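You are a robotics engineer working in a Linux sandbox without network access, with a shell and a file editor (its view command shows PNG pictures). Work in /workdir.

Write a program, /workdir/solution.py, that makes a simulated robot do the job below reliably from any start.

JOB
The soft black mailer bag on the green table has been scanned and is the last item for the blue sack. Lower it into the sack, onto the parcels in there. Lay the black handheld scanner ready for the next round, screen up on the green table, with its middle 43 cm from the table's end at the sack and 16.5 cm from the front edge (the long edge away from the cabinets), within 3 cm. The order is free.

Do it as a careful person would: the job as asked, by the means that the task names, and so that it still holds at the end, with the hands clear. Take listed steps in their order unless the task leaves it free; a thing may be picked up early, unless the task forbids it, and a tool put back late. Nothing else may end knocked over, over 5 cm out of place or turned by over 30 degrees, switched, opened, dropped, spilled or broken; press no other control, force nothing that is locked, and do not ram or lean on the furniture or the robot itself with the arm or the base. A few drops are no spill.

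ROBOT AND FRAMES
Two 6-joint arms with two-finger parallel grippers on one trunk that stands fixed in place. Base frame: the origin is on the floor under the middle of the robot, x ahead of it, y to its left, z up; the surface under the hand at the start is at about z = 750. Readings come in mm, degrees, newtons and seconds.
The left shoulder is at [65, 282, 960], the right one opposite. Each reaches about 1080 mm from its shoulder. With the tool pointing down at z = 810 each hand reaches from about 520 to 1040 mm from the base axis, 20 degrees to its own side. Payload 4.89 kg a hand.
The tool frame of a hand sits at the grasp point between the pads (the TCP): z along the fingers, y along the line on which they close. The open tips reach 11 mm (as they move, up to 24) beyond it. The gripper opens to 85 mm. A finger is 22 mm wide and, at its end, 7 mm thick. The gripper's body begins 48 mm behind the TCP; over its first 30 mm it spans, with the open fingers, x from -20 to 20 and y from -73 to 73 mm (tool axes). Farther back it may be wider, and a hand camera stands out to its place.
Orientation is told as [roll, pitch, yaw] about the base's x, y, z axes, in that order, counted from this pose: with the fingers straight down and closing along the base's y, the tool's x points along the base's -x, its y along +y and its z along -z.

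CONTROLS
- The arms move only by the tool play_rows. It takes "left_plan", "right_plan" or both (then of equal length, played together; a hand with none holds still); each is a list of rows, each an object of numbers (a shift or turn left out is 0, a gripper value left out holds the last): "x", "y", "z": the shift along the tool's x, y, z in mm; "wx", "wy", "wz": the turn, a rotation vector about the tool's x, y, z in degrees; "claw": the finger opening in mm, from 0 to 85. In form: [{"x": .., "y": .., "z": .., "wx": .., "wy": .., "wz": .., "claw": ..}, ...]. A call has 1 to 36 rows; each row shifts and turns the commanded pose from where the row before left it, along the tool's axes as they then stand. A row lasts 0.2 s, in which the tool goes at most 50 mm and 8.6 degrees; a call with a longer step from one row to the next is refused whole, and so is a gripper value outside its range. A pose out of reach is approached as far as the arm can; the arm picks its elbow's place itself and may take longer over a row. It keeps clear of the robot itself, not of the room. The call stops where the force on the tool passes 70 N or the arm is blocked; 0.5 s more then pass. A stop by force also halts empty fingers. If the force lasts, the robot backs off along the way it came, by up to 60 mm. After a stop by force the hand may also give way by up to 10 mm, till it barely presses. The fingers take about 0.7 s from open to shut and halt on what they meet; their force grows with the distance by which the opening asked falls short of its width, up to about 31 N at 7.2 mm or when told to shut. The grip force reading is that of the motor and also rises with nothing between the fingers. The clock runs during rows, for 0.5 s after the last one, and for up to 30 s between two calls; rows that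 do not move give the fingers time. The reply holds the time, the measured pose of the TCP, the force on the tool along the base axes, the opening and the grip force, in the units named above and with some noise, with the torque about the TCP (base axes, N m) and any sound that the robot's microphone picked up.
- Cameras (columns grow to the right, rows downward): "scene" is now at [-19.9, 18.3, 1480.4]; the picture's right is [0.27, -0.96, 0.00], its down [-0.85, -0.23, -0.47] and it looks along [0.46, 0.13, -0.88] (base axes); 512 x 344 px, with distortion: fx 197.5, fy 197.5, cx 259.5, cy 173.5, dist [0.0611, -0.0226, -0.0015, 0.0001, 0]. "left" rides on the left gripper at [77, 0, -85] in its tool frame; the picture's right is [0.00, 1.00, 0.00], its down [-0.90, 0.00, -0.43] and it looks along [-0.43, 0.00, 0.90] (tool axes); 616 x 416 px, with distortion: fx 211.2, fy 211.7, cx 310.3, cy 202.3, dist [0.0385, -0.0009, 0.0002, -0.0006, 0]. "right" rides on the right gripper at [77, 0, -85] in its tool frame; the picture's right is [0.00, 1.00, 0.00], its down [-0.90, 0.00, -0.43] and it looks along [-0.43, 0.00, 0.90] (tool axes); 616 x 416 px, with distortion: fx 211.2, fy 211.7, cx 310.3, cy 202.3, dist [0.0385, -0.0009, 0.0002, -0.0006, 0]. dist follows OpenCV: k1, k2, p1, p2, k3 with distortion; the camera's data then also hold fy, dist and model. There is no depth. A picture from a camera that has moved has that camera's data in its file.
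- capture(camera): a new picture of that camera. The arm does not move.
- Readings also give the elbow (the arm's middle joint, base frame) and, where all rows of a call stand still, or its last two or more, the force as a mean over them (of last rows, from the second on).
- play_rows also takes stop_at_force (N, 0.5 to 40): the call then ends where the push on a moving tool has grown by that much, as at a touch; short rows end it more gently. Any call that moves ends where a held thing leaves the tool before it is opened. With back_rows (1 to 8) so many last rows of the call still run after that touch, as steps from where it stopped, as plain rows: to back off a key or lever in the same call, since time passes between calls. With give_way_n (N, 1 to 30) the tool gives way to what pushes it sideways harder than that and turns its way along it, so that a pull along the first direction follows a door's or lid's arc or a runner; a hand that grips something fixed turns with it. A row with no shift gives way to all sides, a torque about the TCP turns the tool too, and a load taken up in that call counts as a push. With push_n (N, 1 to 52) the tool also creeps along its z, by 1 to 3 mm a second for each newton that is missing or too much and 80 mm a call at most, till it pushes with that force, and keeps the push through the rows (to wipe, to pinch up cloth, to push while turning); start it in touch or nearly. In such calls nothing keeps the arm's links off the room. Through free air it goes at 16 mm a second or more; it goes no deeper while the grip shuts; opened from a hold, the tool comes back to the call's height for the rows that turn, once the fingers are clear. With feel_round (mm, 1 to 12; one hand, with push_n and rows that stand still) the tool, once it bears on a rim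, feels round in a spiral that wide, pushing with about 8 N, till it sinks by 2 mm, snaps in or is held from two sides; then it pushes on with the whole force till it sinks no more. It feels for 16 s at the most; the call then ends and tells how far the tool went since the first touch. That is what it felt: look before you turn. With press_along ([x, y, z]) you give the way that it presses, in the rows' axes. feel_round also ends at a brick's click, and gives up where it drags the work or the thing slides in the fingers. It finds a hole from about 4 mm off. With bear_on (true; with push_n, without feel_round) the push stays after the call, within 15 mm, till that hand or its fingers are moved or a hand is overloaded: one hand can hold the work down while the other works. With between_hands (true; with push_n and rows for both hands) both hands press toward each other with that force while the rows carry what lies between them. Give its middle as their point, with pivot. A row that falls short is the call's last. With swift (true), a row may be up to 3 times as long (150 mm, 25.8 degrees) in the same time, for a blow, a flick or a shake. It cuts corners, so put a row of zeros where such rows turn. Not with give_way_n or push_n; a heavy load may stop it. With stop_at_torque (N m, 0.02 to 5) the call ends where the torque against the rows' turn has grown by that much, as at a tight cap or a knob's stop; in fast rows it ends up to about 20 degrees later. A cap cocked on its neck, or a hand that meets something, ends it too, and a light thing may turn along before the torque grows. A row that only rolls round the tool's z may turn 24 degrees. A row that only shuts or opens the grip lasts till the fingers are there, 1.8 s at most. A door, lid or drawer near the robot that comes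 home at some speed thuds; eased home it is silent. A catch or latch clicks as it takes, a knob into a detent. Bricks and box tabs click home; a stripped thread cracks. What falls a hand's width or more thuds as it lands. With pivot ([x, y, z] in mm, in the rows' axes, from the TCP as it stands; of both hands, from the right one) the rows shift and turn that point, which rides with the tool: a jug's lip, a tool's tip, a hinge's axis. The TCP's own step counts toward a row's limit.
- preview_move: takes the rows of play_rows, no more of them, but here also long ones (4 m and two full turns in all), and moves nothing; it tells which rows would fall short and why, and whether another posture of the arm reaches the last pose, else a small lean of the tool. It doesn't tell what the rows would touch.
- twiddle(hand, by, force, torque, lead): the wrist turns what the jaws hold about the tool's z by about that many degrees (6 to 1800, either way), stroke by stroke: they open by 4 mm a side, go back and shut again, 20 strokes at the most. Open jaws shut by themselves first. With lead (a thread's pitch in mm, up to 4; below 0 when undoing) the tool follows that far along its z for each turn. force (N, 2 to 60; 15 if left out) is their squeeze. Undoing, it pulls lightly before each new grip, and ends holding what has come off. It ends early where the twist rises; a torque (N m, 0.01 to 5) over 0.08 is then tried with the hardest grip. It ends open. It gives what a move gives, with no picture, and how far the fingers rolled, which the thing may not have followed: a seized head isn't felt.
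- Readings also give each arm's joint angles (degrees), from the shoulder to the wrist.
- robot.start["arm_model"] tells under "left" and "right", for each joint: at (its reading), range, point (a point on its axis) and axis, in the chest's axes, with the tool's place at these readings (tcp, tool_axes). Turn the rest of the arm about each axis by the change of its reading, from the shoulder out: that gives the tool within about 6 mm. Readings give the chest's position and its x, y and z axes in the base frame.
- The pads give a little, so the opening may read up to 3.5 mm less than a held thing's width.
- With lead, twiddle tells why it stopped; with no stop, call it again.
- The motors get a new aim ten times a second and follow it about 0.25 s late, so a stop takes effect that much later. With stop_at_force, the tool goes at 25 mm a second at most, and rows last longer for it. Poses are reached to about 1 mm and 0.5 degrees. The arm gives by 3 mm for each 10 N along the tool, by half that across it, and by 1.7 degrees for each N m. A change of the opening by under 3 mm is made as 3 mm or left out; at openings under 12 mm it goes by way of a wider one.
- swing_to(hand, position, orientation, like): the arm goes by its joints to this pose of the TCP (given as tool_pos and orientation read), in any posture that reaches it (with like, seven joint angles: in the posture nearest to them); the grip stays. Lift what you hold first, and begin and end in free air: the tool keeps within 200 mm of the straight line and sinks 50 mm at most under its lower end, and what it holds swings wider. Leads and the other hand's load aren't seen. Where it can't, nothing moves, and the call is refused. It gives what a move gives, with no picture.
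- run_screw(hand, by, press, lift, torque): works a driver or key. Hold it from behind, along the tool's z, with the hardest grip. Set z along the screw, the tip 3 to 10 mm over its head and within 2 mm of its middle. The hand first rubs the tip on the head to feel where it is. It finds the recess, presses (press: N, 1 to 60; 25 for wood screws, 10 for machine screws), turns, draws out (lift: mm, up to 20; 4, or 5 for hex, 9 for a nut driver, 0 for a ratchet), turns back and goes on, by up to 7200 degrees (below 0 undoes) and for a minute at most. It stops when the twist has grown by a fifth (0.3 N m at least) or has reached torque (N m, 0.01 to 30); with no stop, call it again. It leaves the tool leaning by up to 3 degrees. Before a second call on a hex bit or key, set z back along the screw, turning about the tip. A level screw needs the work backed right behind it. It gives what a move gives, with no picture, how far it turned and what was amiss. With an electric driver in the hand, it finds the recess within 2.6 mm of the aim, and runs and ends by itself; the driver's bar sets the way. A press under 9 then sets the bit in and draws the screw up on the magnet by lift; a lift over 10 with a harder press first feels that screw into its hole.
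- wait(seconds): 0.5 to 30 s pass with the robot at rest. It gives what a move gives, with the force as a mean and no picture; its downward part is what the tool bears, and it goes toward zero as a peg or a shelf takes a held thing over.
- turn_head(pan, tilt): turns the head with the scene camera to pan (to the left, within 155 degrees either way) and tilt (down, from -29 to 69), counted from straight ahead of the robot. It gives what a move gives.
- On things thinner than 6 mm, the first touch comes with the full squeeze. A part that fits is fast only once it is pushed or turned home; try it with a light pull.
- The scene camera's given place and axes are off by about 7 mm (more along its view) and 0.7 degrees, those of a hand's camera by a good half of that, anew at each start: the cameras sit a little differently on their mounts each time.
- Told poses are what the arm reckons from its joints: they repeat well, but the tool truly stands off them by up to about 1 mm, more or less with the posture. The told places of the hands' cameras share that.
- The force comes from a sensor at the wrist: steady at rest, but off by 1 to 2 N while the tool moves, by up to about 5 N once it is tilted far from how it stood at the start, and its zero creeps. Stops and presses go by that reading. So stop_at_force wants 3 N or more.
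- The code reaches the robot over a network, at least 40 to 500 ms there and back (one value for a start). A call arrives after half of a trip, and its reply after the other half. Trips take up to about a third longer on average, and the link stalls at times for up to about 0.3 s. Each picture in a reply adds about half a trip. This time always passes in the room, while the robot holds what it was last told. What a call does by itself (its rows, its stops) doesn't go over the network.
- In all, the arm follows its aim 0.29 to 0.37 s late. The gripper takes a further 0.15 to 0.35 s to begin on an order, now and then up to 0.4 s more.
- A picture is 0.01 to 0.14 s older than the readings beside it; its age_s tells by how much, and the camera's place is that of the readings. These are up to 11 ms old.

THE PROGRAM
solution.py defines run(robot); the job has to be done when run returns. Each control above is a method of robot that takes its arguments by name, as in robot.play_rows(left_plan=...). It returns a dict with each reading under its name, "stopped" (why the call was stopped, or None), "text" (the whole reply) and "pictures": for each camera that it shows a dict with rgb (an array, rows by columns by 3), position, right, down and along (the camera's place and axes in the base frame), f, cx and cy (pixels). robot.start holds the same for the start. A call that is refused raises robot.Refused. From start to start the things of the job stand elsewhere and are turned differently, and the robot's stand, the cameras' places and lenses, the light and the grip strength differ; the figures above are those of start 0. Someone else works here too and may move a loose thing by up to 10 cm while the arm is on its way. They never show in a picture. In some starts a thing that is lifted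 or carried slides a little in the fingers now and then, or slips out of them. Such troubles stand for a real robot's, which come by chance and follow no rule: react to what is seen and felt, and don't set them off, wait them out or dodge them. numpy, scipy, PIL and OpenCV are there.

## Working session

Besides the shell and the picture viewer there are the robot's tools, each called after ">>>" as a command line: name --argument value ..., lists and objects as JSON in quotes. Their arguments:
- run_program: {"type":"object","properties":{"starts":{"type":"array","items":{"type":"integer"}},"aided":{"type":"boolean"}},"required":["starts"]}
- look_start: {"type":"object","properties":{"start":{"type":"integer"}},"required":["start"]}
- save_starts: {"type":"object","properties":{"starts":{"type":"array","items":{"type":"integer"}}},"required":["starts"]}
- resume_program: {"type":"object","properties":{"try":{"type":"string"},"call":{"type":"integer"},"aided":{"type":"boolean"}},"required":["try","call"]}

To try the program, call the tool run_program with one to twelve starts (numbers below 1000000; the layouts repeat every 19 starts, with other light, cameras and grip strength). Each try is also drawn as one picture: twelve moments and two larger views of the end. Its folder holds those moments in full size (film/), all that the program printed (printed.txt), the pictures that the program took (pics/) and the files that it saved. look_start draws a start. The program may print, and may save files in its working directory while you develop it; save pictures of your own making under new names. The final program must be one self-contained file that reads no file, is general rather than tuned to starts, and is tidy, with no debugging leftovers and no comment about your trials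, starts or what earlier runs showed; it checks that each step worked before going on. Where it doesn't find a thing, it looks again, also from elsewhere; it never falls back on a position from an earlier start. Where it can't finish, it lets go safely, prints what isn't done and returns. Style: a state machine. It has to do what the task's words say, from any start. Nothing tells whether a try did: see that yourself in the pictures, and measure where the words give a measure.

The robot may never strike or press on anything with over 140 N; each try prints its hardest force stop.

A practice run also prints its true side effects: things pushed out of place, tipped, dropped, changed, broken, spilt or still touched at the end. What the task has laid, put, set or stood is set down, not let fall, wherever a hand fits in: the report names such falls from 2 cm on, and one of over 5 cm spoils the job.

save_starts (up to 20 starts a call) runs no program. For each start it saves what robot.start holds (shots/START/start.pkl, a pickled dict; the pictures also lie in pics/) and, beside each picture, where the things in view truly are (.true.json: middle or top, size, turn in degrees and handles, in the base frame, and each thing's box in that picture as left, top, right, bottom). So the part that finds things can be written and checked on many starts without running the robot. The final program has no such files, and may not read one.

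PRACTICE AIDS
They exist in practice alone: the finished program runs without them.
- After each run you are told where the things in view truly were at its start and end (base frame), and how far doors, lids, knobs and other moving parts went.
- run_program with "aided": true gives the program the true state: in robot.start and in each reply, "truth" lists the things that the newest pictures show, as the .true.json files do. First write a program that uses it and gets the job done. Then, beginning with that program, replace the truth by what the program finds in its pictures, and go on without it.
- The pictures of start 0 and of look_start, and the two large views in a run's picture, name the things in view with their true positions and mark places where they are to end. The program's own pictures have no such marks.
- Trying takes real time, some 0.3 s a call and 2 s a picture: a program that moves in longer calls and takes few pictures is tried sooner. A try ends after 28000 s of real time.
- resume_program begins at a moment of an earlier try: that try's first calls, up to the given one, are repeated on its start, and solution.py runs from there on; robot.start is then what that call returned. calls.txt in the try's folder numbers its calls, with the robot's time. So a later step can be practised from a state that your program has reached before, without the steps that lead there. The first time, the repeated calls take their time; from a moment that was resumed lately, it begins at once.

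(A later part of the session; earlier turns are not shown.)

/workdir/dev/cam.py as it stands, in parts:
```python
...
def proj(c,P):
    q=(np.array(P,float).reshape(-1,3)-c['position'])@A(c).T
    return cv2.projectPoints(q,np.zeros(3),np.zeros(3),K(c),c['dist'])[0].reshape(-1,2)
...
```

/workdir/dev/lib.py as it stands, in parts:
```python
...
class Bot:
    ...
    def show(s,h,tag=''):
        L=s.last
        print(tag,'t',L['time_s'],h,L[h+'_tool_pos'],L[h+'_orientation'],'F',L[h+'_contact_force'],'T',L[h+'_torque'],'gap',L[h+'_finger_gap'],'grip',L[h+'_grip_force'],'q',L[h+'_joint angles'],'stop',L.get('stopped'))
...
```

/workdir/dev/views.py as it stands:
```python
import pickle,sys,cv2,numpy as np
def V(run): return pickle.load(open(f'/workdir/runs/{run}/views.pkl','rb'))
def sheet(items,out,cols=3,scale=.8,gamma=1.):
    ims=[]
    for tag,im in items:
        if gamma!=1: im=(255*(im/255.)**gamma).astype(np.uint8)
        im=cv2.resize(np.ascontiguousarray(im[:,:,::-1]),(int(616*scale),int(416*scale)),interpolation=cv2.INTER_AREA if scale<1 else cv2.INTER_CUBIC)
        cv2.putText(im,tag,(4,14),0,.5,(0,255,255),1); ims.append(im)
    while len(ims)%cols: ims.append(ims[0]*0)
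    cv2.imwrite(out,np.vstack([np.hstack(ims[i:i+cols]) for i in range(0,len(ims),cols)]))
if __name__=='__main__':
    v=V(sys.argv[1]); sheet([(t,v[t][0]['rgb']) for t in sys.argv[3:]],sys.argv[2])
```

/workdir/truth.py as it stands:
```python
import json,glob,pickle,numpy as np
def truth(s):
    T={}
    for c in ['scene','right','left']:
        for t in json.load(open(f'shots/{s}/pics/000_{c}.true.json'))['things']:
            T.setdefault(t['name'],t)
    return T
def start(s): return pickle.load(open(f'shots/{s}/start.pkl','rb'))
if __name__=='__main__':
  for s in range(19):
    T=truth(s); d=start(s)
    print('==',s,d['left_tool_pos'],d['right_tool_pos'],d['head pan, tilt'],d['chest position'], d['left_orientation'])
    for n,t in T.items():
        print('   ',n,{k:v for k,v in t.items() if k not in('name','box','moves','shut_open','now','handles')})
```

View /tmp/a.png

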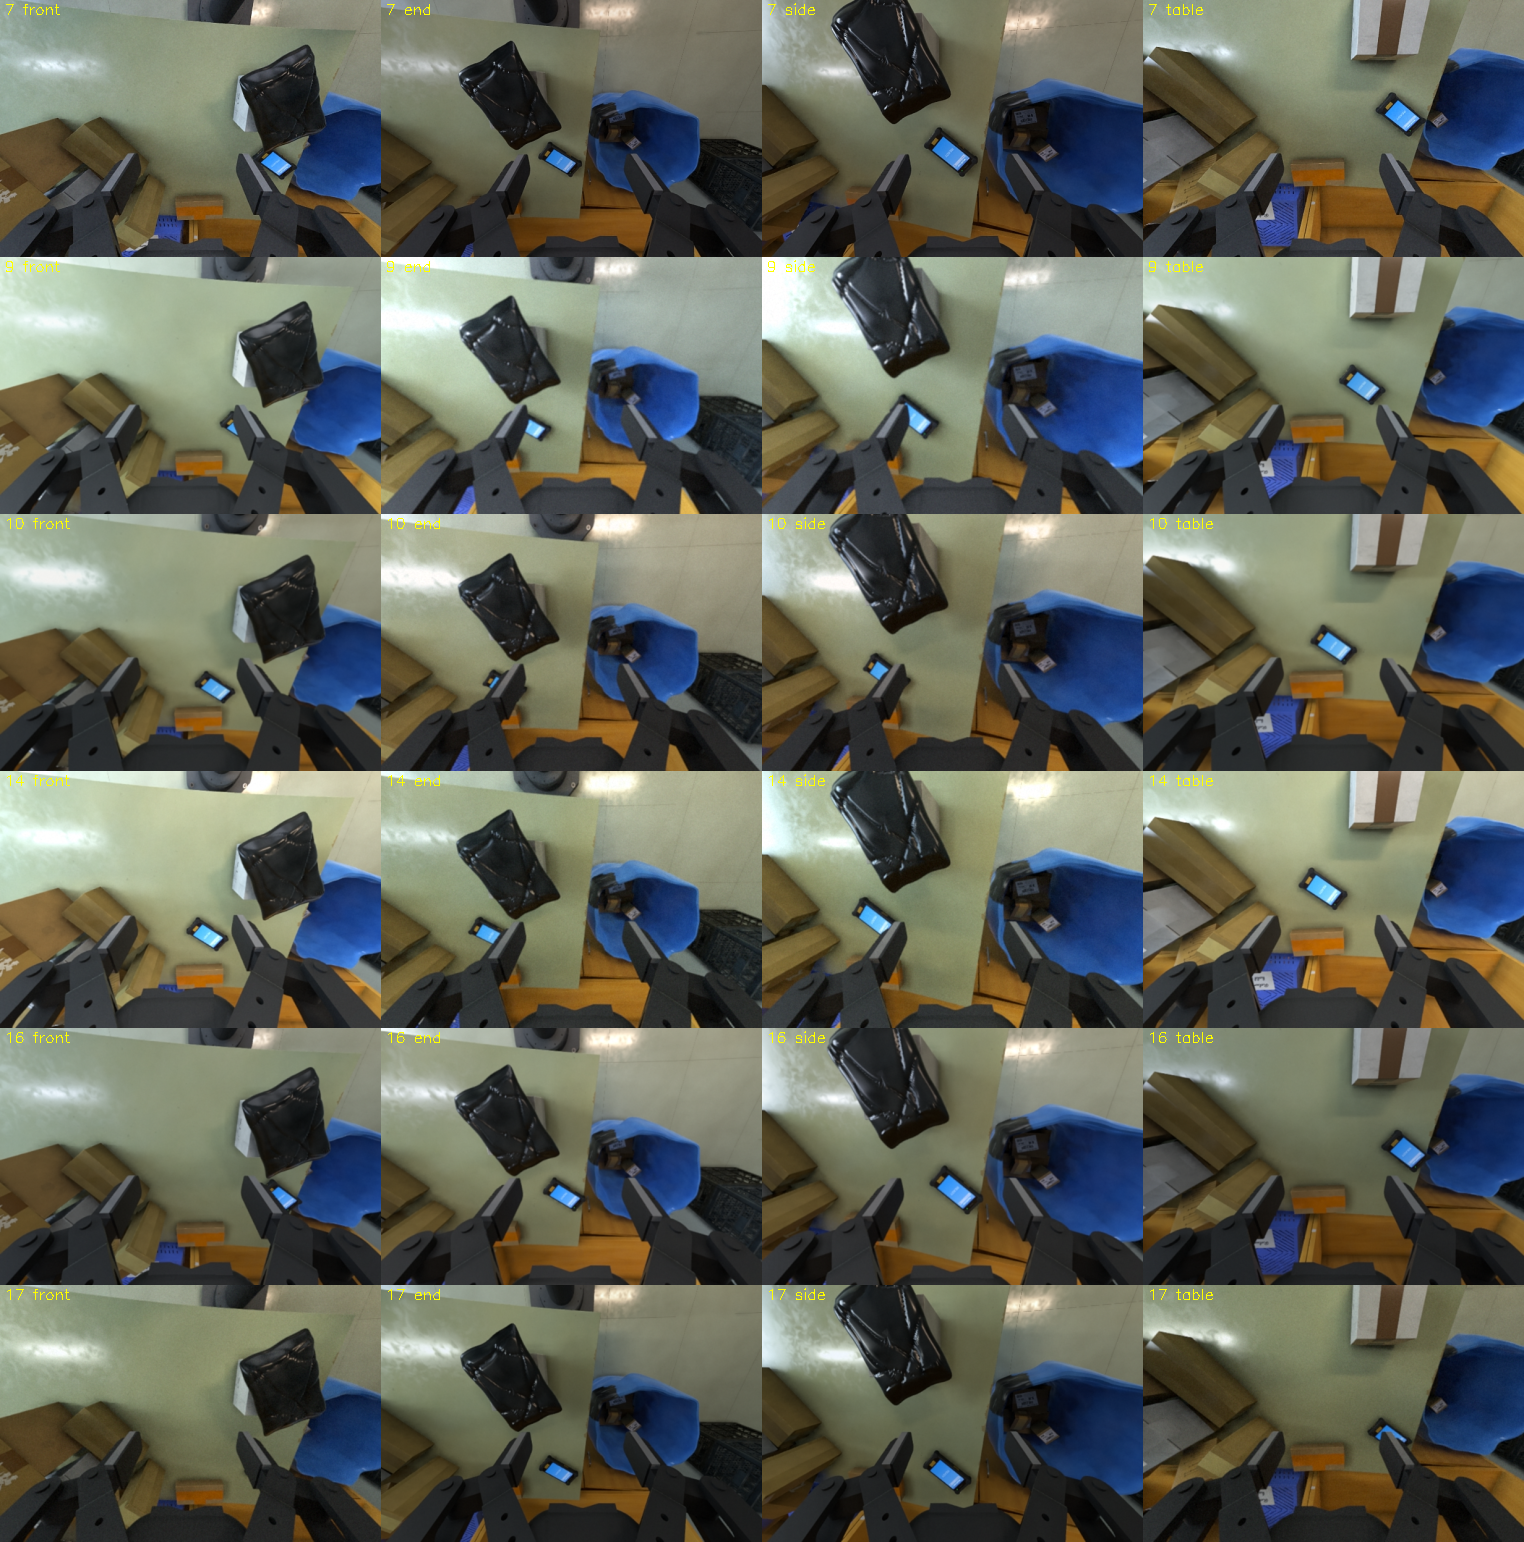

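```bash
cd /workdir && python3 - <<'E'
import sys; sys.path.insert(0,'dev')
from views import *; from cam import *
def feat(p,P):
    im=cv2.GaussianBlur(p['rgb'].astype(np.float32),(0,0),1.5); uv=proj(p,P)[0].round().astype(int)
    if not(0<=uv[0]<im.shape[1] and 0<=uv[1]<im.shape[0]): return '   --   '.ljust(16)
    r,g,b=np.log(im[uv[1],uv[0]]+4); return '%3d %+.2f %+.2f |'%(np.exp(g),g-b,g-r)
for t,names in (('scene',dict(tab=(420,150,750),goal=(473,-235,750),floor=(300,150,750),floor2=(400,260,750),long=(711,-533,825),mail=(519,-21,890))),('end',dict(tab=(420,150,750),goal=(473,-235,750),floor=(320,170,750),floor2=(400,260,750),long=(711,-533,825),mail=(519,-21,890))),('table',dict(tab=(760,-260,750),goal=(520,-235,750),shadow=(640,-30,750),white=(560,20,858),long=(711,-533,825),wside=(560,-99,800)))):
    print(t,list(names))
    for s in (7,8,9,10,11,13,14,15,16,17,18,19):
        v=V(f'012_start{s}'); T={x['name']:x for x in v['scene'][1]}; o=np.array(T['green table']['top'])-[677,-499,750]
        print('%2d'%s,' '.join(feat(v[t][0],o+P) for P in names.values()))
E
```

```text
scene ['tab', 'goal', 'floor', 'floor2', 'long', 'mail']
 7 127 +0.18 +0.11 | 150 +0.16 +0.11 | 110 -0.04 +0.13 |  96 -0.52 +0.54 |  61 +0.47 -0.10 |  21 +0.26 -0.08 |
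 8 145 +0.20 +0.11 | 158 +0.18 +0.12 | 103 -0.20 +0.28 | 104 -0.52 +0.64 |  69 +0.48 -0.08 |  23 +0.34 -0.09 |
 9 128 +0.13 +0.04 | 141 +0.13 +0.06 | 106 -0.07 +0.10 |  89 -0.58 +0.59 |  63 +0.39 -0.14 |  24 +0.07 -0.10 |
10 144 +0.24 +0.03 | 162 +0.19 +0.07 | 111 +0.02 +0.07 |  94 -0.54 +0.64 |  69 +0.53 -0.16 |  23 +0.25 -0.12 |
11 154 +0.23 +0.03 | 170 +0.19 +0.05 | 114 -0.06 +0.10 | 114 -0.47 +0.49 |  73 +0.50 -0.16 |  24 +0.35 -0.17 |
13 167 +0.22 +0.05 | 182 +0.20 +0.06 | 136 +0.01 +0.11 | 112 -0.49 +0.59 |  83 +0.51 -0.15 |  34 +0.19 -0.10 |
14 157 +0.30 +0.01 | 158 +0.26 +0.04 | 110 -0.41 +0.51 | 100 -0.43 +0.50 |  84 +0.54 -0.15 |  22 +0.46 -0.17 |
15 146 +0.28 +0.04 | 160 +0.25 +0.05 | 108 -0.06 +0.14 | 108 -0.43 +0.49 |  76 +0.52 -0.14 |  22 +0.47 -0.18 |
16 120 +0.28 +0.01 | 135 +0.24 +0.03 |  92 -0.37 +0.39 |  82 -0.51 +0.55 |  62 +0.55 -0.18 |  20 +0.22 -0.13 |
17 122 +0.29 +0.04 | 151 +0.27 +0.05 |  96 +0.04 +0.12 |  86 -0.49 +0.59 |  59 +0.60 -0.17 |  24 +0.20 -0.08 |
18 145 +0.27 +0.00 | 166 +0.24 +0.01 | 118 +0.04 +0.10 | 106 -0.47 +0.54 |  66 +0.58 -0.21 |  23 +0.41 -0.19 |
19 127 +0.26 +0.06 | 148 +0.26 +0.06 | 102 +0.03 +0.11 |  89 -0.48 +0.56 |  69 +0.53 -0.13 |  21 +0.44 -0.12 |
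end ['tab', 'goal', 'floor', 'floor2', 'long', 'mail']
 7 121 +0.24 +0.00 | 140 +0.09 +0.03 | 151 +0.13 -0.10 | 122 +0.11 +0.00 |    --             24 -0.05 +0.03 |
 8 148 +0.19 +0.10 |  58 -0.04 +0.18 | 155 +0.05 +0.06 | 153 +0.05 +0.11 |    --             33 -0.03 +0.07 |
 9 176 +0.15 +0.08 | 229 +0.07 +0.09 |  91 -0.02 -0.00 | 184 +0.03 +0.09 |    --             49 -0.05 +0.05 |
10 147 +0.25 +0.01 | 174 +0.07 +0.04 | 125 +0.18 -0.09 | 149 +0.10 +0.02 |    --             35 -0.00 +0.04 |
11 157 +0.22 -0.00 | 184 +0.06 +0.03 | 189 +0.10 -0.07 | 164 +0.07 +0.00 |    --             33 -0.05 +0.02 |
13 193 +0.19 +0.05 | 217 +0.12 +0.05 | 106 -0.02 -0.04 | 199 +0.06 +0.06 |    --             45 -0.00 +0.02 |
14 167 +0.29 +0.03 | 149 +0.11 +0.08 | 218 +0.16 -0.02 | 175 +0.14 +0.04 |    --             35 +0.03 +0.10 |
15 145 +0.28 +0.02 | 125 +0.04 +0.07 | 167 +0.14 -0.01 | 156 +0.11 +0.04 |    --             32 +0.06 +0.04 |
16 147 +0.25 +0.02 |  79 +0.01 +0.09 | 182 +0.12 -0.05 | 159 +0.10 +0.02 |    --             33 +0.01 +0.03 |
17 118 +0.27 +0.04 | 161 +0.13 +0.05 |  60 +0.07 -0.04 | 117 +0.12 +0.06 |    --             26 +0.02 +0.05 |
18 171 +0.23 +0.07 | 187 +0.10 +0.09 |  83 +0.03 -0.01 | 167 +0.09 +0.08 |    --             35 -0.00 +0.06 |
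19 140 +0.25 +0.08 | 178 +0.12 +0.07 | 132 +0.15 -0.05 | 149 +0.12 +0.09 |    --             33 +0.02 +0.08 |
table ['tab', 'goal', 'shadow', 'white', 'long', 'wside']
 7 135 +0.22 +0.04 | 167 +0.19 +0.06 | 126 +0.17 +0.09 | 170 -0.01 +0.02 |  62 +0.62 -0.19 | 203 -0.05 +0.09 |
 8 126 +0.25 +0.02 | 161 +0.22 +0.02 | 130 +0.24 +0.03 | 163 +0.02 -0.01 |  66 +0.64 -0.19 | 199 +0.03 +0.00 |
 9 148 +0.22 +0.07 | 179 +0.18 +0.08 | 148 +0.19 +0.09 | 187 -0.00 +0.04 |  70 +0.57 -0.13 | 226 -0.00 +0.04 |
10 144 +0.26 +0.03 | 165 +0.20 +0.05 | 125 +0.21 +0.08 | 174 +0.04 -0.01 |  60 +0.59 -0.17 | 184 -0.03 +0.08 |
11 131 +0.22 +0.03 | 162 +0.18 +0.03 | 114 +0.17 +0.06 | 160 -0.01 -0.01 |  60 +0.58 -0.19 | 183 -0.05 +0.05 |
13 149 +0.23 +0.04 | 192 +0.18 +0.05 | 149 +0.20 +0.04 | 193 +0.01 +0.01 |  75 +0.58 -0.16 | 234 +0.01 +0.02 |
14  46 +0.10 -0.10 | 199 +0.22 +0.03 | 140 +0.22 +0.08 | 201 +0.03 -0.01 |  79 +0.59 -0.19 | 215 +0.03 -0.00 |
15 152 +0.27 +0.03 | 192 +0.25 +0.03 | 139 +0.25 +0.04 | 195 +0.05 -0.01 |  79 +0.61 -0.19 | 223 +0.03 +0.03 |
16 110 +0.24 +0.04 | 138 +0.21 +0.05 | 104 +0.20 +0.07 | 139 +0.01 +0.01 |  52 +0.62 -0.18 | 157 -0.03 +0.06 |
17 117 +0.31 +0.03 | 143 +0.27 +0.04 | 105 +0.26 +0.05 | 148 +0.07 -0.01 |  48 +0.69 -0.19 | 173 +0.03 +0.06 |
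18 132 +0.30 +0.01 | 171 +0.23 +0.03 | 133 +0.24 +0.06 | 174 +0.05 -0.02 |  57 +0.65 -0.22 | 212 +0.03 +0.05 |
19 109 +0.24 +0.10 | 136 +0.22 +0.11 | 103 +0.21 +0.12 | 135 +0.00 +0.05 |  51 +0.60 -0.11 | 158 -0.02 +0.11 |
```

```bash
mkdir -p /workdir/src && cd /workdir && cat > src/a_head.py <<'E'
"""Lower the mailer bag into the sack, then lay the scanner at its place on the table.

Lengths are in mm and angles in degrees, in the base frame unless said otherwise.
"""
import itertools

import cv2
import numpy as np
from scipy import ndimage
from scipy.optimize import least_squares
from scipy.spatial.transform import Rotation

UP = np.array([0.0, 0.0, 1.0])
TABLE_Z = 750.0
GOAL_FROM_END, GOAL_FROM_FRONT = 430.0, 165.0

MAILER = np.array([192.0, 152.0, 33.0])
SCANNER = np.array([160.0, 80.0, 21.0])
SCREEN = np.array([104.0, 60.0])

OPEN = 85.0
TOOL_DOWN = np.diag([-1.0, 1.0, -1.0])
CAMERA_IN_TOOL = np.array([77.0, 0.0, -85.0])
# Boxes (x, y and z range in the tool frame) that cover one half of the open gripper.
GRIPPER_BOXES = (((-12, 12), (41, 52), (-30, 13)),
                 ((-19, 19), (30, 66), (-52, -25)),
                 ((-21, 21), (20, 76), (-88, -40)),
                 ((-39, 39), (0, 42), (-95, -60)))


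# ---------------------------------------------------------------- geometry

def unit(v):
    v = np.asarray(v, float)
    return v / np.linalg.norm(v)


def heading(degrees):
    return np.array([np.cos(np.radians(degrees)), np.sin(np.radians(degrees)), 0.0])


def bearing(v):
    return np.degrees(np.arctan2(v[1], v[0]))


def at_height(point, z):
    return np.array([point[0], point[1], z], float)


def axes_from(z, y):
    """Tool axes (as columns) with the fingers along z, closing as nearly along y as can be."""
    z = unit(z)
    y = unit(y - z * np.dot(y, z))
    return np.column_stack([np.cross(y, z), y, z])


def axes_of(roll_pitch_yaw):
    return Rotation.from_euler("xyz", roll_pitch_yaw, degrees=True).as_matrix() @ TOOL_DOWN


def grid(centre, half_x, half_y, step, yaw=0.0):
    """Points of a level grid round centre, indexed [along heading(yaw), across it]."""
    a, b = (np.arange(-round(h / step), round(h / step) + 1) * step for h in (half_x, half_y))
    return centre + a[:, None, None] * heading(yaw) + b[None, :, None] * heading(yaw + 90)


def disc(radius):
    return cv2.getStructuringElement(cv2.MORPH_ELLIPSE, (2 * radius + 1, 2 * radius + 1))


def opened(mask, radius):
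    return cv2.morphologyEx(mask.astype(np.uint8), cv2.MORPH_OPEN, disc(radius)) > 0


def closed(mask, radius):
    return cv2.morphologyEx(mask.astype(np.uint8), cv2.MORPH_CLOSE, disc(radius)) > 0


def blobs(mask, least):
    """The connected parts of a mask that have at least so many cells, largest first."""
    labels, _ = ndimage.label(mask)
    sizes = np.bincount(labels.ravel())[1:]
    return [labels == k + 1 for k in np.argsort(-sizes) if sizes[k] >= least]


def rectangle(points):
    """Middle, yaw of the long side, length and width of the least rectangle round level points."""
    middle, (a, b), angle = cv2.minAreaRect(points[:, :2].astype(np.float32))
    return at_height(middle, points[0, 2]), angle if a >= b else angle + 90, max(a, b), min(a, b)


# ---------------------------------------------------------------- pictures

class View:
    """A picture with its camera. Colours are logarithms, so that exposure drops out."""

    def __init__(self, picture, tool=None):
        self.origin = np.array(picture["position"], float)
        self.axes = np.array([picture["right"], picture["down"], picture["along"]], float)
        self.focal = np.array([picture["f"], picture.get("fy", picture["f"])], float)
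        self.centre = np.array([picture["cx"], picture["cy"]], float)
        self.dist = np.array(picture.get("dist", np.zeros(5)), float)
        self.tool = tool
        self.rgb = np.asarray(picture["rgb"], np.float32)
        logs = np.log(cv2.GaussianBlur(self.rgb, (0, 0), 0.8) + 4)
        self.light = logs[..., 1]
        self.yellow = logs[..., 1] - logs[..., 2]
        self.green = logs[..., 1] - logs[..., 0]
        self.seen = ~self.gripper_mask() if tool else np.ones(self.light.shape, bool)
        greenish = (self.seen & (self.yellow > 0.12) & (self.yellow < 0.42) & (self.green > -0.04)
                    & (self.green < 0.2) & (self.light > np.log(60)))
        sample = greenish if greenish.sum() > 500 else self.seen
        self.table_colour = [np.median(c[sample]) for c in (self.light, self.yellow, self.green)]

    def project(self, points):
        q = (np.asarray(points, float) - self.origin) @ self.axes.T
        x, y = np.moveaxis(np.clip(q[..., :2] / np.maximum(q[..., 2:], 1e-3), -2.2, 2.2), -1, 0)
        k1, k2, p1, p2, k3 = self.dist
        r2 = x * x + y * y
        bounded = np.minimum(r2, 3.4)
        radial = 1 + bounded * (k1 + bounded * (k2 + bounded * k3))
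        u = x * radial + 2 * p1 * x * y + p2 * (r2 + 2 * x * x)
        v = y * radial + p1 * (r2 + 2 * y * y) + 2 * p2 * x * y
        return np.where(q[..., 2:] > 1, np.stack([u, v], -1) * self.focal + self.centre, -999.0)

    def on_plane(self, pixels, z):
        """Where the rays of these pixels (column, row) meet the level plane at height z."""
        matrix = np.array([[self.focal[0], 0, self.centre[0]], [0, self.focal[1], self.centre[1]], [0, 0, 1]])
        flat = cv2.undistortPoints(np.asarray(pixels, float).reshape(-1, 1, 2), matrix, self.dist)[:, 0]
        rays = np.column_stack([flat, np.ones(len(flat))]) @ self.axes
        return self.origin + rays * ((z - self.origin[2]) / np.minimum(rays[:, 2:], -1e-3))

    def sample(self, image, points, outside=0.0):
        """The image's values where these points show."""
        pixels = self.project(points)
        return ndimage.map_coordinates(np.asarray(image, np.float32), [pixels[..., 1], pixels[..., 0]],
                                       order=1, cval=outside)

    def shows(self, mask, points):
        return self.sample(mask, points) > 0.5

    def gripper_mask(self):
        position, axes = self.tool
        mask = np.zeros(self.light.shape, np.uint8)
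        for box, side in itertools.product(GRIPPER_BOXES, (1, -1)):
            corners = np.array(list(itertools.product(*box))) * [1, side, 1]
            pixels = self.project(position + corners @ axes.T)
            cv2.fillConvexPoly(mask, cv2.convexHull(pixels[pixels[:, 0] > -999].astype(np.int32)), 1)
        return cv2.dilate(mask, disc(9)) > 0

    def bare(self, slack=0.11):
        """Pixels that have the table top's colour."""
        light, yellow, green = self.table_colour
        return (self.seen & (self.light > light - 0.8) & (self.yellow > yellow - slack)
                & (self.yellow < yellow + 0.17) & (self.green > green - 0.08) & (self.green < green + 0.12))

    def black(self):
        darkness = self.table_colour[0] - self.light
        return (darkness > np.where(self.yellow > 0.4, 1.35, 0.85)) & (self.yellow > -0.35)

    def blue(self):
        return self.seen & (self.yellow < -0.33) & (self.green > 0.25)


E
cat > dev/data.py <<'E'
import sys,pickle,importlib,glob,numpy as np,cv2
sys.path.insert(0,'/workdir/dev')
from views import V,sheet
def build():
    ns={}
    exec(compile(''.join(open(f).read() for f in sorted(glob.glob('/workdir/src/*.py'))),'src','exec'),ns)
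    class M: pass
    m=M(); m.__dict__.update(ns); return m
S=build()
R12=[f'012_start{s}' for s in (7,8,9,10,11,13,14,15,16,17,18,19)]
R9=[f'009_start{s}' for s in range(1,7)]
def view(v,t):
    p,tr,L=v[t]; tool=None
    if p['rgb'].shape[1]>600:
        h=min(('left','right'),key=lambda h:np.linalg.norm(np.array(L[h+'_tool_pos'])-p['position']))
        tool=(np.array(L[h+'_tool_pos']),S.axes_of(L[h+'_orientation']))
    return S.View(p,tool)
def tru(v,t,name):
    for x in v[t][1]:
        if name in x['name']: return x
def off(v): return np.array(tru(v,'scene','green table')['top'])-[677,-499,750]
E
python3 - <<'E'
import sys; sys.path.insert(0,'dev')
from data import *
it=[]
for r in (R12[0],R12[2],R12[3],R12[9]):
    v=V(r)
    for t in('scene','end','side','table'):
        w=view(v,t); im=w.rgb.copy()*.7
        im[w.bare()]+=(0,70,0); im[w.black()&w.seen]+=(120,0,0); im[w.blue()]+=(0,0,70); im[~w.seen]+=(50,50,0)
        it.append((r[4:]+t,np.clip(im,0,255).astype(np.uint8)))
sheet(it,'/tmp/a.png',4,.62)
E
```

```text
(no output)
```

View /tmp/a.png

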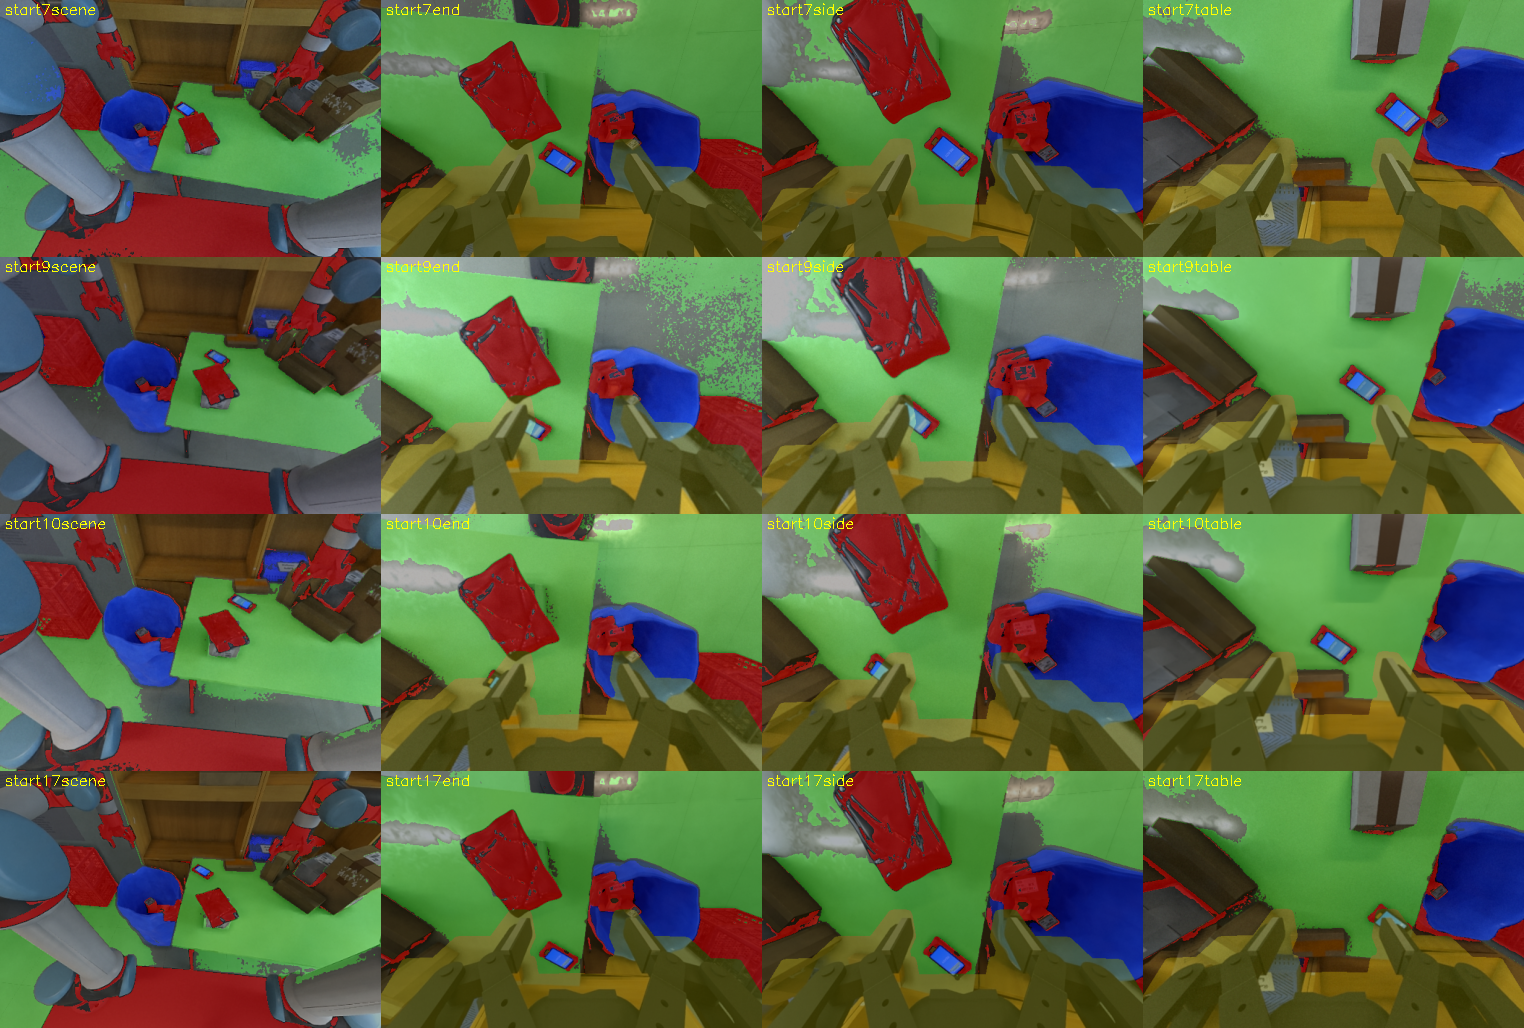

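```bash
cd /workdir && python3 - <<'E'
s=open('src/a_head.py').read()
old=s[s.index("        greenish = (self.seen"):s.index("    def project")]
new='''        self.table_colour = self.colour_of_table()

'''
s=s.replace(old,new)
s=s.replace('''    def bare(self, slack''','''    def colour_of_table(self):
        """Median colour of the greenish pixels on the work surface ahead of the robot."""
        greenish = (self.seen & (self.yellow > 0.08) & (self.yellow < 0.42) & (self.green > -0.05)
                    & (self.green < 0.2) & (self.light > np.log(55)))
        points = grid(np.array([700.0, -150.0, TABLE_Z]), 330, 330, 10)
        points = points[self.shows(greenish, points)]
        channels = (self.light, self.yellow, self.green)
        if len(points) < 60:
            return [np.median(c[self.seen]) for c in channels]
        return [np.median(self.sample(c, points)) for c in channels]

    def bare(self, slack''')
open('src/a_head.py','w').write(s)
E
cat > src/b_table.py <<'E'
# ---------------------------------------------------------------- finding the table

class Table:
    """The table top, told by the corner of its front edge and its end at the sack."""

    def __init__(self, corner, yaw):
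        self.corner, self.yaw = corner, yaw
        self.inward, self.lengthwise = heading(yaw), heading(yaw - 90)

    def point(self, from_front, from_end, height=0.0):
        return self.corner + from_front * self.inward + from_end * self.lengthwise + height * UP

    def margin(self, points):
        """How far the points lie inside the front edge and the end."""
        offset = points - self.corner
        return np.minimum(offset @ self.inward, offset @ self.lengthwise)


def edge_maps(view, points, step, gap):
    """How much each point of a grid looks like the table's front edge and like its end."""
    layers = np.array([view.sample(c, points) for c in (0.35 * view.light, view.yellow, view.green)])
    seen, bare = view.shows(view.seen, points), view.sample(view.bare(0.2), points)
    shift, maps = max(1, round(gap / step)), []
    for across, way in ((0, 1), (1, -1)):
        def inside(a, steps=shift):
            return np.roll(a, -way * steps, across - 2)
        smooth = ndimage.uniform_filter1d(layers, round(30 / step), axis=2 - across)
        jump = inside(smooth) - inside(smooth, -shift)
        jump[1] *= np.where(jump[1] > 0, 1.0, 0.3)
        contrast = np.linalg.norm(jump, axis=0)
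        known = inside(seen) & inside(seen, -shift)
        maps.append((contrast / (contrast + 0.1) * inside(bare, 2 * shift) * known, known))
    return maps


def fit_table(views, guess, span, step, yaws, gap):
    """The best table corner within span of the guess, and the weaker edge's clarity (0 to 1)."""
    run, best = round(500 / step), (None, 0.0)
    for yaw in yaws:
        middle = guess + 250 * (heading(yaw) - heading(yaw + 90))
        points = grid(middle, span + 265, span + 265, step, yaw)
        maps = np.sum([edge_maps(v, points, step, gap) for v in views], axis=0).astype(float)
        front = ndimage.uniform_filter1d(maps[0], run, axis=2, origin=(run - 1) // 2, mode="constant")
        end = ndimage.uniform_filter1d(maps[1], run, axis=1, origin=-(run // 2), mode="constant")
        front, end = (m[0] / np.maximum(m[1], 0.5) for m in (front, end))
        score = np.sqrt(np.maximum(front * end, 0)) * (np.abs(points - guess).max(axis=-1) <= span)
        cell = np.unravel_index(score.argmax(), score.shape)
        if score[cell] > best[1]:
            best = Table(points[cell], yaw), score[cell]
    return best


def rough_table(view):
    return fit_table([view], np.array([400.0, 200.0, TABLE_Z]), 300, 6, np.arange(-24, 25, 2), 9)


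def exact_table(views, rough):
    return fit_table(views, rough.corner, 45, 2.5, rough.yaw + np.arange(-3, 3.1, 0.5), 5)


E
python3 - <<'E'
import sys,time; sys.path.insert(0,'dev')
from data import *
import truth
yaw=np.radians(-94); 
for r in R9+R12:
    v=V(r); o=off(v); goal=o+[473,-235,750]
    t0=time.time(); T,sc=S.rough_table(view(v,'scene')); t1=time.time()
    T2,sc2=S.exact_table([view(v,'front'),view(v,'end')],T); t2=time.time()
    print(r,(T.corner-o).round(),T.yaw,round(sc,2),(T.point(165,430)-goal).round(),'|',(T2.corner-o).round(),T2.yaw,round(sc2,2),(T2.point(165,430)-goal).round(),round(t1-t0,1),round(t2-t1,1))
E
```

```text
009_start1 [335. 202. 750.] -4 0.72 [-4. -3.  0.] | [337. 195. 750.] -3.0 0.5 [ 6. -8.  0.] 0.4 0.7
009_start2 [347. 221. 750.] -4 0.73 [ 9. 16.  0.] | [336. 209. 750.] -4.0 0.54 [-2.  4.  0.] 0.4 0.7
009_start3 [343. 205. 750.] -4 0.7 [ 4. -0.  0.] | [333. 206. 750.] -4.0 0.56 [-6.  1.  0.] 0.3 0.7
009_start4 [330. 211. 750.] -4 0.75 [-8.  6.  0.] | [340. 203. 750.] -4.0 0.56 [ 1. -3.  0.] 0.4 0.6
009_start5 [329. 203. 750.] -4 0.72 [-10.  -3.   0.] | [334. 203. 750.] -3.5 0.53 [-1. -2.  0.] 0.3 0.6
009_start6 [345. 218. 750.] -4 0.72 [ 7. 12.  0.] | [337. 203. 750.] -3.5 0.55 [ 2. -1.  0.] 0.3 0.6
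012_start7 [338. 208. 750.] -4 0.73 [-1.  3.  0.] | [338. 205. 750.] -3.5 0.62 [3. 1. 0.] 0.3 0.6
012_start8 [336. 211. 750.] -4 0.73 [-2.  5.  0.] | [338. 203. 750.] -4.0 0.59 [-0. -3.  0.] 0.3 0.6
012_start9 [330. 227. 750.] -4 0.71 [-8. 21.  0.] | [336. 201. 750.] -3.5 0.58 [ 2. -3.  0.] 0.3 0.6
012_start10 [332. 199. 750.] -4 0.72 [-6. -6.  0.] | [335. 201. 750.] -4.0 0.59 [-3. -4.  0.] 0.4 0.6
012_start11 [341. 198. 750.] -4 0.76 [ 3. -7.  0.] | [339. 201. 750.] -4.0 0.55 [ 1. -5.  0.] 0.4 0.6
012_start13 [329. 209. 750.] -4 0.67 [-9.  3.  0.] | [339. 203. 750.] -4.0 0.61 [ 0. -2.  0.] 0.3 0.6
012_start14 [340. 201. 750.] -4 0.73 [ 1. -5.  0.] | [335. 206. 750.] -3.5 0.48 [0. 2. 0.] 0.3 0.6
012_start15 [341. 198. 750.] -4 0.73 [ 3. -7.  0.] | [329. 199. 750.] -3.5 0.54 [-6. -5.  0.] 0.3 0.6
012_start16 [304. 197. 750.] -2 0.72 [-20.  -3.   0.] | [332. 208. 750.] -3.5 0.59 [-3.  4.  0.] 0.3 0.5
012_start17 [324. 201. 750.] -4 0.74 [-14.  -5.   0.] | [335. 205. 750.] -3.5 0.57 [-0.  1.  0.] 0.3 0.6
012_start18 [326. 208. 750.] -2 0.7 [3. 8. 0.] | [333. 200. 750.] -3.5 0.54 [-1. -4.  0.] 0.3 0.6
012_start19 [345. 212. 750.] -4 0.74 [6. 6. 0.] | [339. 205. 750.] -3.5 0.62 [5. 0. 0.] 0.3 0.6
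```

```bash
cd /workdir && sed -i 's/rough.corner, 45, 2.5, rough.yaw + np.arange(-3, 3.1, 0.5), 5)/rough.corner, 60, 2.5, rough.yaw + np.arange(-4, 4.1, 0.5), 5)/' src/b_table.py && cat > src/c_mailer.py <<'E'
# ---------------------------------------------------------------- finding the mailer

class Mailer:
    """The mailer as a pillow: its middle, and its long, short and upward axes as columns."""

    SIGNS = np.array([[1, 1, 0], [-1, 1, 0], [-1, -1, 0], [1, -1, 0]])

    def __init__(self, middle, axes):
        self.middle, self.axes = middle, axes

    def corners(self):
        return self.middle + (self.SIGNS * MAILER / 2) @ self.axes.T

    def rim(self):
        corners, share = self.corners(), np.linspace(0.03, 0.97, 16)[:, None]
        return np.vstack([a + share * (b - a) for a, b in zip(corners, np.roll(corners, -1, 0))])

    def moved(self, change):
        return Mailer(self.middle + change[:3], Rotation.from_rotvec(change[3:] / 100).as_matrix() @ self.axes)


class Outline:
    """The black shapes in a view, as each pixel's distance from their border (inside below 0)."""

    def __init__(self, view):
        self.view = view
        black = ndimage.binary_fill_holes(closed(view.black() & view.seen, 3))
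        self.mask = opened(black, 2)
        self.distance = (ndimage.distance_transform_edt(~self.mask) - ndimage.distance_transform_edt(self.mask))
        self.seen = ndimage.binary_erosion(view.seen, iterations=4)

    def misfit(self, mailer):
        """How far (mm) each point of the mailer's rim lies off the outline."""
        rim = mailer.rim()
        ray = rim - self.view.origin
        scale = (ray @ self.view.axes[2]) / self.view.focal[0]
        side = np.repeat(np.diff(mailer.corners(), axis=0, append=mailer.corners()[:1]), 16, axis=0)
        out = np.cross(side, ray)
        out /= np.linalg.norm(out, axis=1, keepdims=True)
        bulge = RIM_BULGE + RIM_THICK * np.abs(out @ mailer.axes[:, 2])
        return self.view.sample(self.distance, rim) * scale + bulge


RIM_BULGE, RIM_THICK = 0.0, 10.0


def guess_mailer(outlines, table):
    """A level first guess: the height at which the views' black shapes overlap as a mailer would."""
    best, step = (None, 0.6), 5
    for height in range(15, 220, 10):
        points = grid(table.point(350, 300, height), 400, 400, step, table.yaw)
        seen = np.array([o.view.shows(o.view.seen, points) for o in outlines])
        black = np.array([o.view.shows(o.mask, points) for o in outlines])
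        agreed = (black.sum(0) >= 2) & (black | ~seen).all(0) & (table.margin(points) > -70)
        for blob in blobs(opened(agreed, 4), 0.4 * MAILER[0] * MAILER[1] / step ** 2):
            middle, yaw, length, width = rectangle(points[blob])
            fill = blob.sum() * step ** 2 / max(length, MAILER[0]) / max(width, MAILER[1])
            if fill > best[1]:
                best = Mailer(middle, np.column_stack([heading(yaw), heading(yaw + 90), UP])), fill
    return best[0]


def fit_mailer(outlines, mailer, stiffness=(0, 0, 0, 0.5, 0.5, 0)):
    """The pose that fits the outlines best, and the share of its visible rim that lies on them."""
    for tolerance in (8.0, 3.0):
        seen = [o.view.shows(o.seen, mailer.rim()) for o in outlines]

        def residuals(change):
            misfits = np.concatenate([o.misfit(mailer.moved(change))[s] for o, s in zip(outlines, seen)])
            return np.r_[tolerance * np.arctan(misfits / tolerance), change * stiffness]
        fit = least_squares(residuals, np.zeros(6), jac="3-point", diff_step=None, x_scale=5.0, max_nfev=30)
        misfits = np.concatenate([o.misfit(mailer.moved(fit.x))[s] for o, s in zip(outlines, seen)])
        mailer = mailer.moved(fit.x)
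    return mailer, np.mean(np.abs(misfits) < 7) if len(misfits) > 24 else 0.0


E
cat > dev/t_mailer.py <<'E'
import sys,time; sys.path.insert(0,'dev')
from data import *
it=[]
for r in R9+R12:
    v=V(r); o=off(v); T=S.Table(o+[338,205,750],-4)
    tags=('front','end','side') if r in R12 else ('front','end','top','side')
    t0=time.time(); O=[S.Outline(view(v,t)) for t in tags]
    g=S.guess_mailer(O[:2],T); t1=time.time()
    if g is None: print(r,'none'); continue
    m0,q0=S.fit_mailer(O[:2],g); m,q=S.fit_mailer(O,m0); t2=time.time()
    tc=np.array(max(tru(v,'end','mailer')['corners'],key=lambda p:p[1]))
    def err(m): c=m.corners(); return (c[c[:,1].argmax()]-tc).round()
    print(r,(g.middle-o-[519,-21,874]).round(),'|',err(m0),round(q0,2),'|',(m.middle-o-[519,-21,874]).round(),err(m),np.degrees(m.axes[:2,2]).round(1),round(q,2),round(t1-t0,1),round(t2-t1,1))
    if r in (R12[0],R12[2],R12[6]):
        for ol in O:
            im=ol.view.rgb.astype(np.uint8).copy()
            for u in ol.view.project(m.rim()): cv2.circle(im,tuple(u.round().astype(int)),1,(255,0,0),-1)
            it.append((r,im))
sheet(it,'/tmp/a.png',3,.85)
E
python3 dev/t_mailer.py
```

```text
009_start1 [-1. -4. -9.] | [ -5. -12.  -2.] 0.74 | [ -3. -12. -10.] [ -6. -12.  -1.] [ 0.9 -5.1] 0.62 0.3 0.6
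009_start2 [-3.  5. 11.] | [-8. -6. 18.] 0.85 | [-5. -2.  3.] [-6. -4. 15.] [ 2. -7.] 0.66 0.3 0.6
009_start3 [-3.  1.  1.] | [-12.  -7.  12.] 0.8 | [ 7.  1. -3.] [4. 1. 3.] [ 5.2 -5.1] 0.71 0.2 0.8
009_start4 [-1.  0.  1.] | [-5. -8.  6.] 0.76 | [-1. -5. -4.] [-3. -7.  5.] [ 1.8 -5.5] 0.61 0.3 0.6
009_start5 [-7. -4. 11.] | [-12. -11.  10.] 0.82 | [-10. -10.   2.] [-12. -11.  10.] [ 0.  -4.2] 0.62 0.2 0.7
009_start6 [-1.  2.  1.] | [ -5. -10.  16.] 0.78 | [-3. -5. -0.] [-4. -7. 13.] [ 2.1 -7.7] 0.58 0.2 0.6
012_start7 [4. 2. 1.] | [-7. -2.  5.] 0.78 | [-3. -3.  1.] [-9. -3. 15.] [-1.5 -6.4] 0.66 0.2 0.5
012_start8 [-0. -1.  1.] | [-8. -4.  4.] 0.73 | [-4. -8.  4.] [-12.  -8.  24.] [ -0.2 -10. ] 0.64 0.2 0.6
012_start9 [ 2.  1. -9.] | [-9. -5. -2.] 0.76 | [-4. -3. -7.] [-12.  -3.  11.] [-1.1 -8.5] 0.67 0.2 0.6
012_start10 [-2. -1.  1.] | [-11.  -2.  -1.] 0.65 | [-3. -6. -3.] [-7. -6. 10.] [ 2.  -7.8] 0.58 0.2 0.6
012_start11 [ 2. -2. -9.] | [-10.  -7.  -8.] 0.78 | [ -6.  -9. -11.] [-10.  -9.  -3.] [ 1.4 -5. ] 0.66 0.2 0.6
012_start13 [-2.  2.  1.] | [-13.   1.  -7.] 0.67 | [ 0. -2. -7.] [-3. -3.  6.] [ 2.9 -8. ] 0.58 0.2 0.6
012_start14 [-2. -4. -9.] | [-11.  -7.  -3.] 0.78 | [-7. -8. -6.] [-12.  -7.   2.] [-1.2 -3.6] 0.68 0.2 0.5
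012_start15 [-9. -3.  1.] | [-19.  -3.  -9.] 0.64 | [-16.  -4.  -7.] [-19.  -4.  -8.] [-3.5  2.1] 0.54 0.2 0.7
012_start16 [-4.  0. 11.] | [-11.  -0.   7.] 0.7 | [-7. -5.  4.] [-11.  -6.  17.] [ 1.1 -7.1] 0.61 0.2 0.6
012_start17 [ 1.  3. -9.] | [ 0.  4. -8.] 0.67 | [ 12.   7. -12.] [  9.   7. -11.] [ 3.2 -1.7] 0.73 0.2 0.6
012_start18 [7. 5. 1.] | [ 2.  6. -5.] 0.58 | [11.  0. -1.] [ 9. -1.  4.] [ 5.7 -5.6] 0.7 0.2 0.6
012_start19 [ 3.  3. -9.] | [-3. -7.  7.] 0.72 | [-1. -3. -5.] [-6. -3.  6.] [ 0.2 -5.7] 0.65 0.2 0.7
```

View /tmp/a.png

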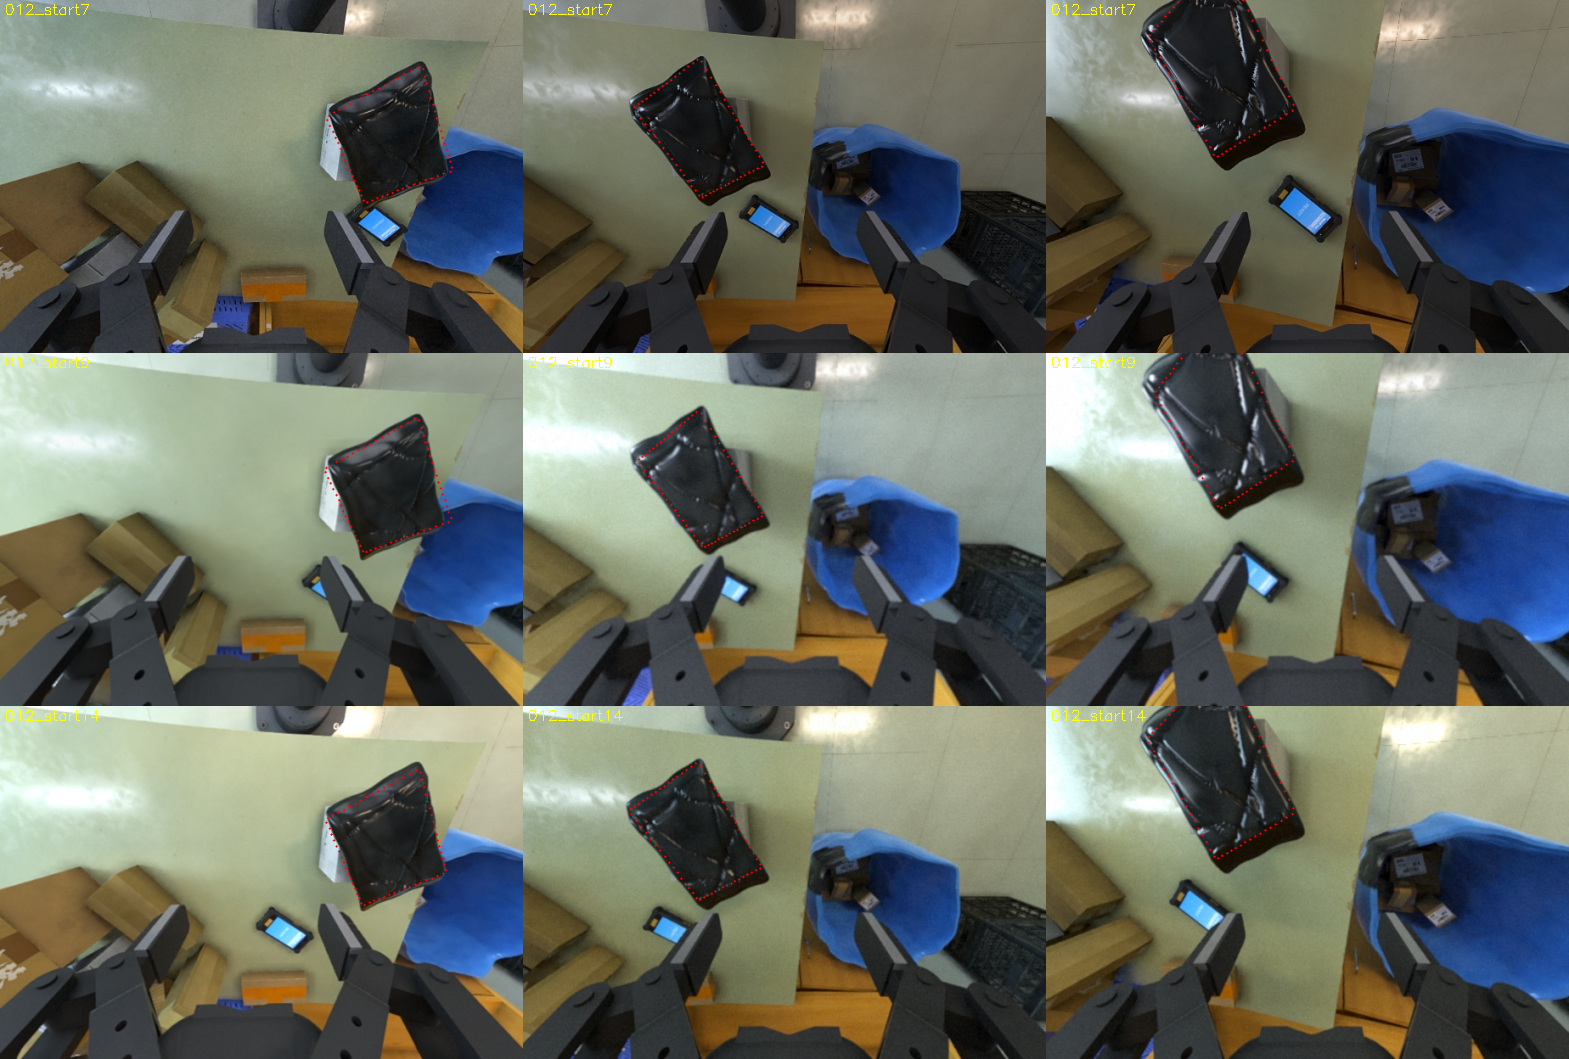

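```bash
cd /workdir && cat > dev/t_shape.py <<'E'
import sys,time; sys.path.insert(0,'dev')
from data import *
np.set_printoptions(linewidth=200)
rows={}
for r in R9+R12:
    v=V(r); o=off(v); c=np.array(tru(v,'end','mailer')['corners']); mid=c.mean(0)
    L=S.unit(c[1]+c[0]-c[2]-c[3]); L[2]=0; m=S.Mailer(mid,np.column_stack([L,np.cross(S.UP,L),S.UP]))
    for t in ('front','end','side','top','m0'):
        if t not in v or v[t][0]['rgb'].shape[1]<600: continue
        ol=S.Outline(view(v,t)); e=ol.misfit(m); e[~ol.view.shows(ol.seen,m.rim())]=np.nan
        rows.setdefault(t+r[:3],[]).append(e)
print(m.corners().round())
import warnings; warnings.simplefilter('ignore')
for k,x in rows.items():
    x=np.nanmedian(np.array(x),0).reshape(4,16)[:,[0,2,5,8,11,13,15]]; print(k.ljust(9),' | '.join(' '.join('%3.0f'%a for a in s) for s in x))
E
python3 dev/t_shape.py
```

```text
[[ 572.   91.  874.]
 [ 401.    5.  874.]
 [ 469. -131.  874.]
 [ 640.  -45.  874.]]
front009   -3  -6   1  -1   0   2   2 |  -5 -15 -15 -12 -15 -15   2 |   5   6  10 nan nan nan nan | nan nan nan nan   1  -1   1
end009      3   2   6   7   5   8   5 |  -0 -11 -10  -7 -11  -5   3 |   7   1   6   4 nan nan nan | nan nan nan nan  -6  -9  -1
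side009     3   4   8 nan nan nan nan | nan nan nan nan nan nan nan |  80  52  39  21  19   4   5 |   1 -12 -13 -13 -13 -15  -1
top009      5   3   8   7   7   8  12 |  16   5  -5  -7 -10 -11   0 |   5  -1   4   3   2   4   1 |  -3  -6  -6  -5  -5  -8   0
front012    2   1   8   5   5   7   7 |  -2 -16 -15 -12 -15 -15  -2 |   1   0   5   2   4   4   1 |   3   3   3   7   1  -1   4
end012      1   0   6   5   5   7   5 |  -0 -11 -13  -8 -12  -1  10 |  10   3   8   7   7   8 nan | nan nan   4  -8  -6  -8  -3
side012     0   1   6   4   5 nan nan | nan nan nan nan   8   9  14 |   8  14  33  11  12   6   7 |  -2 -14 -12 -12 -11 -14  -5
m0012      -3   2   8   7   7   8   8 |  -2 -16 -15 -12 -15 -15  -3 |   4  -1   3   2   1   3  -2 |   1   2   0  -0  -1  -4  -4
```

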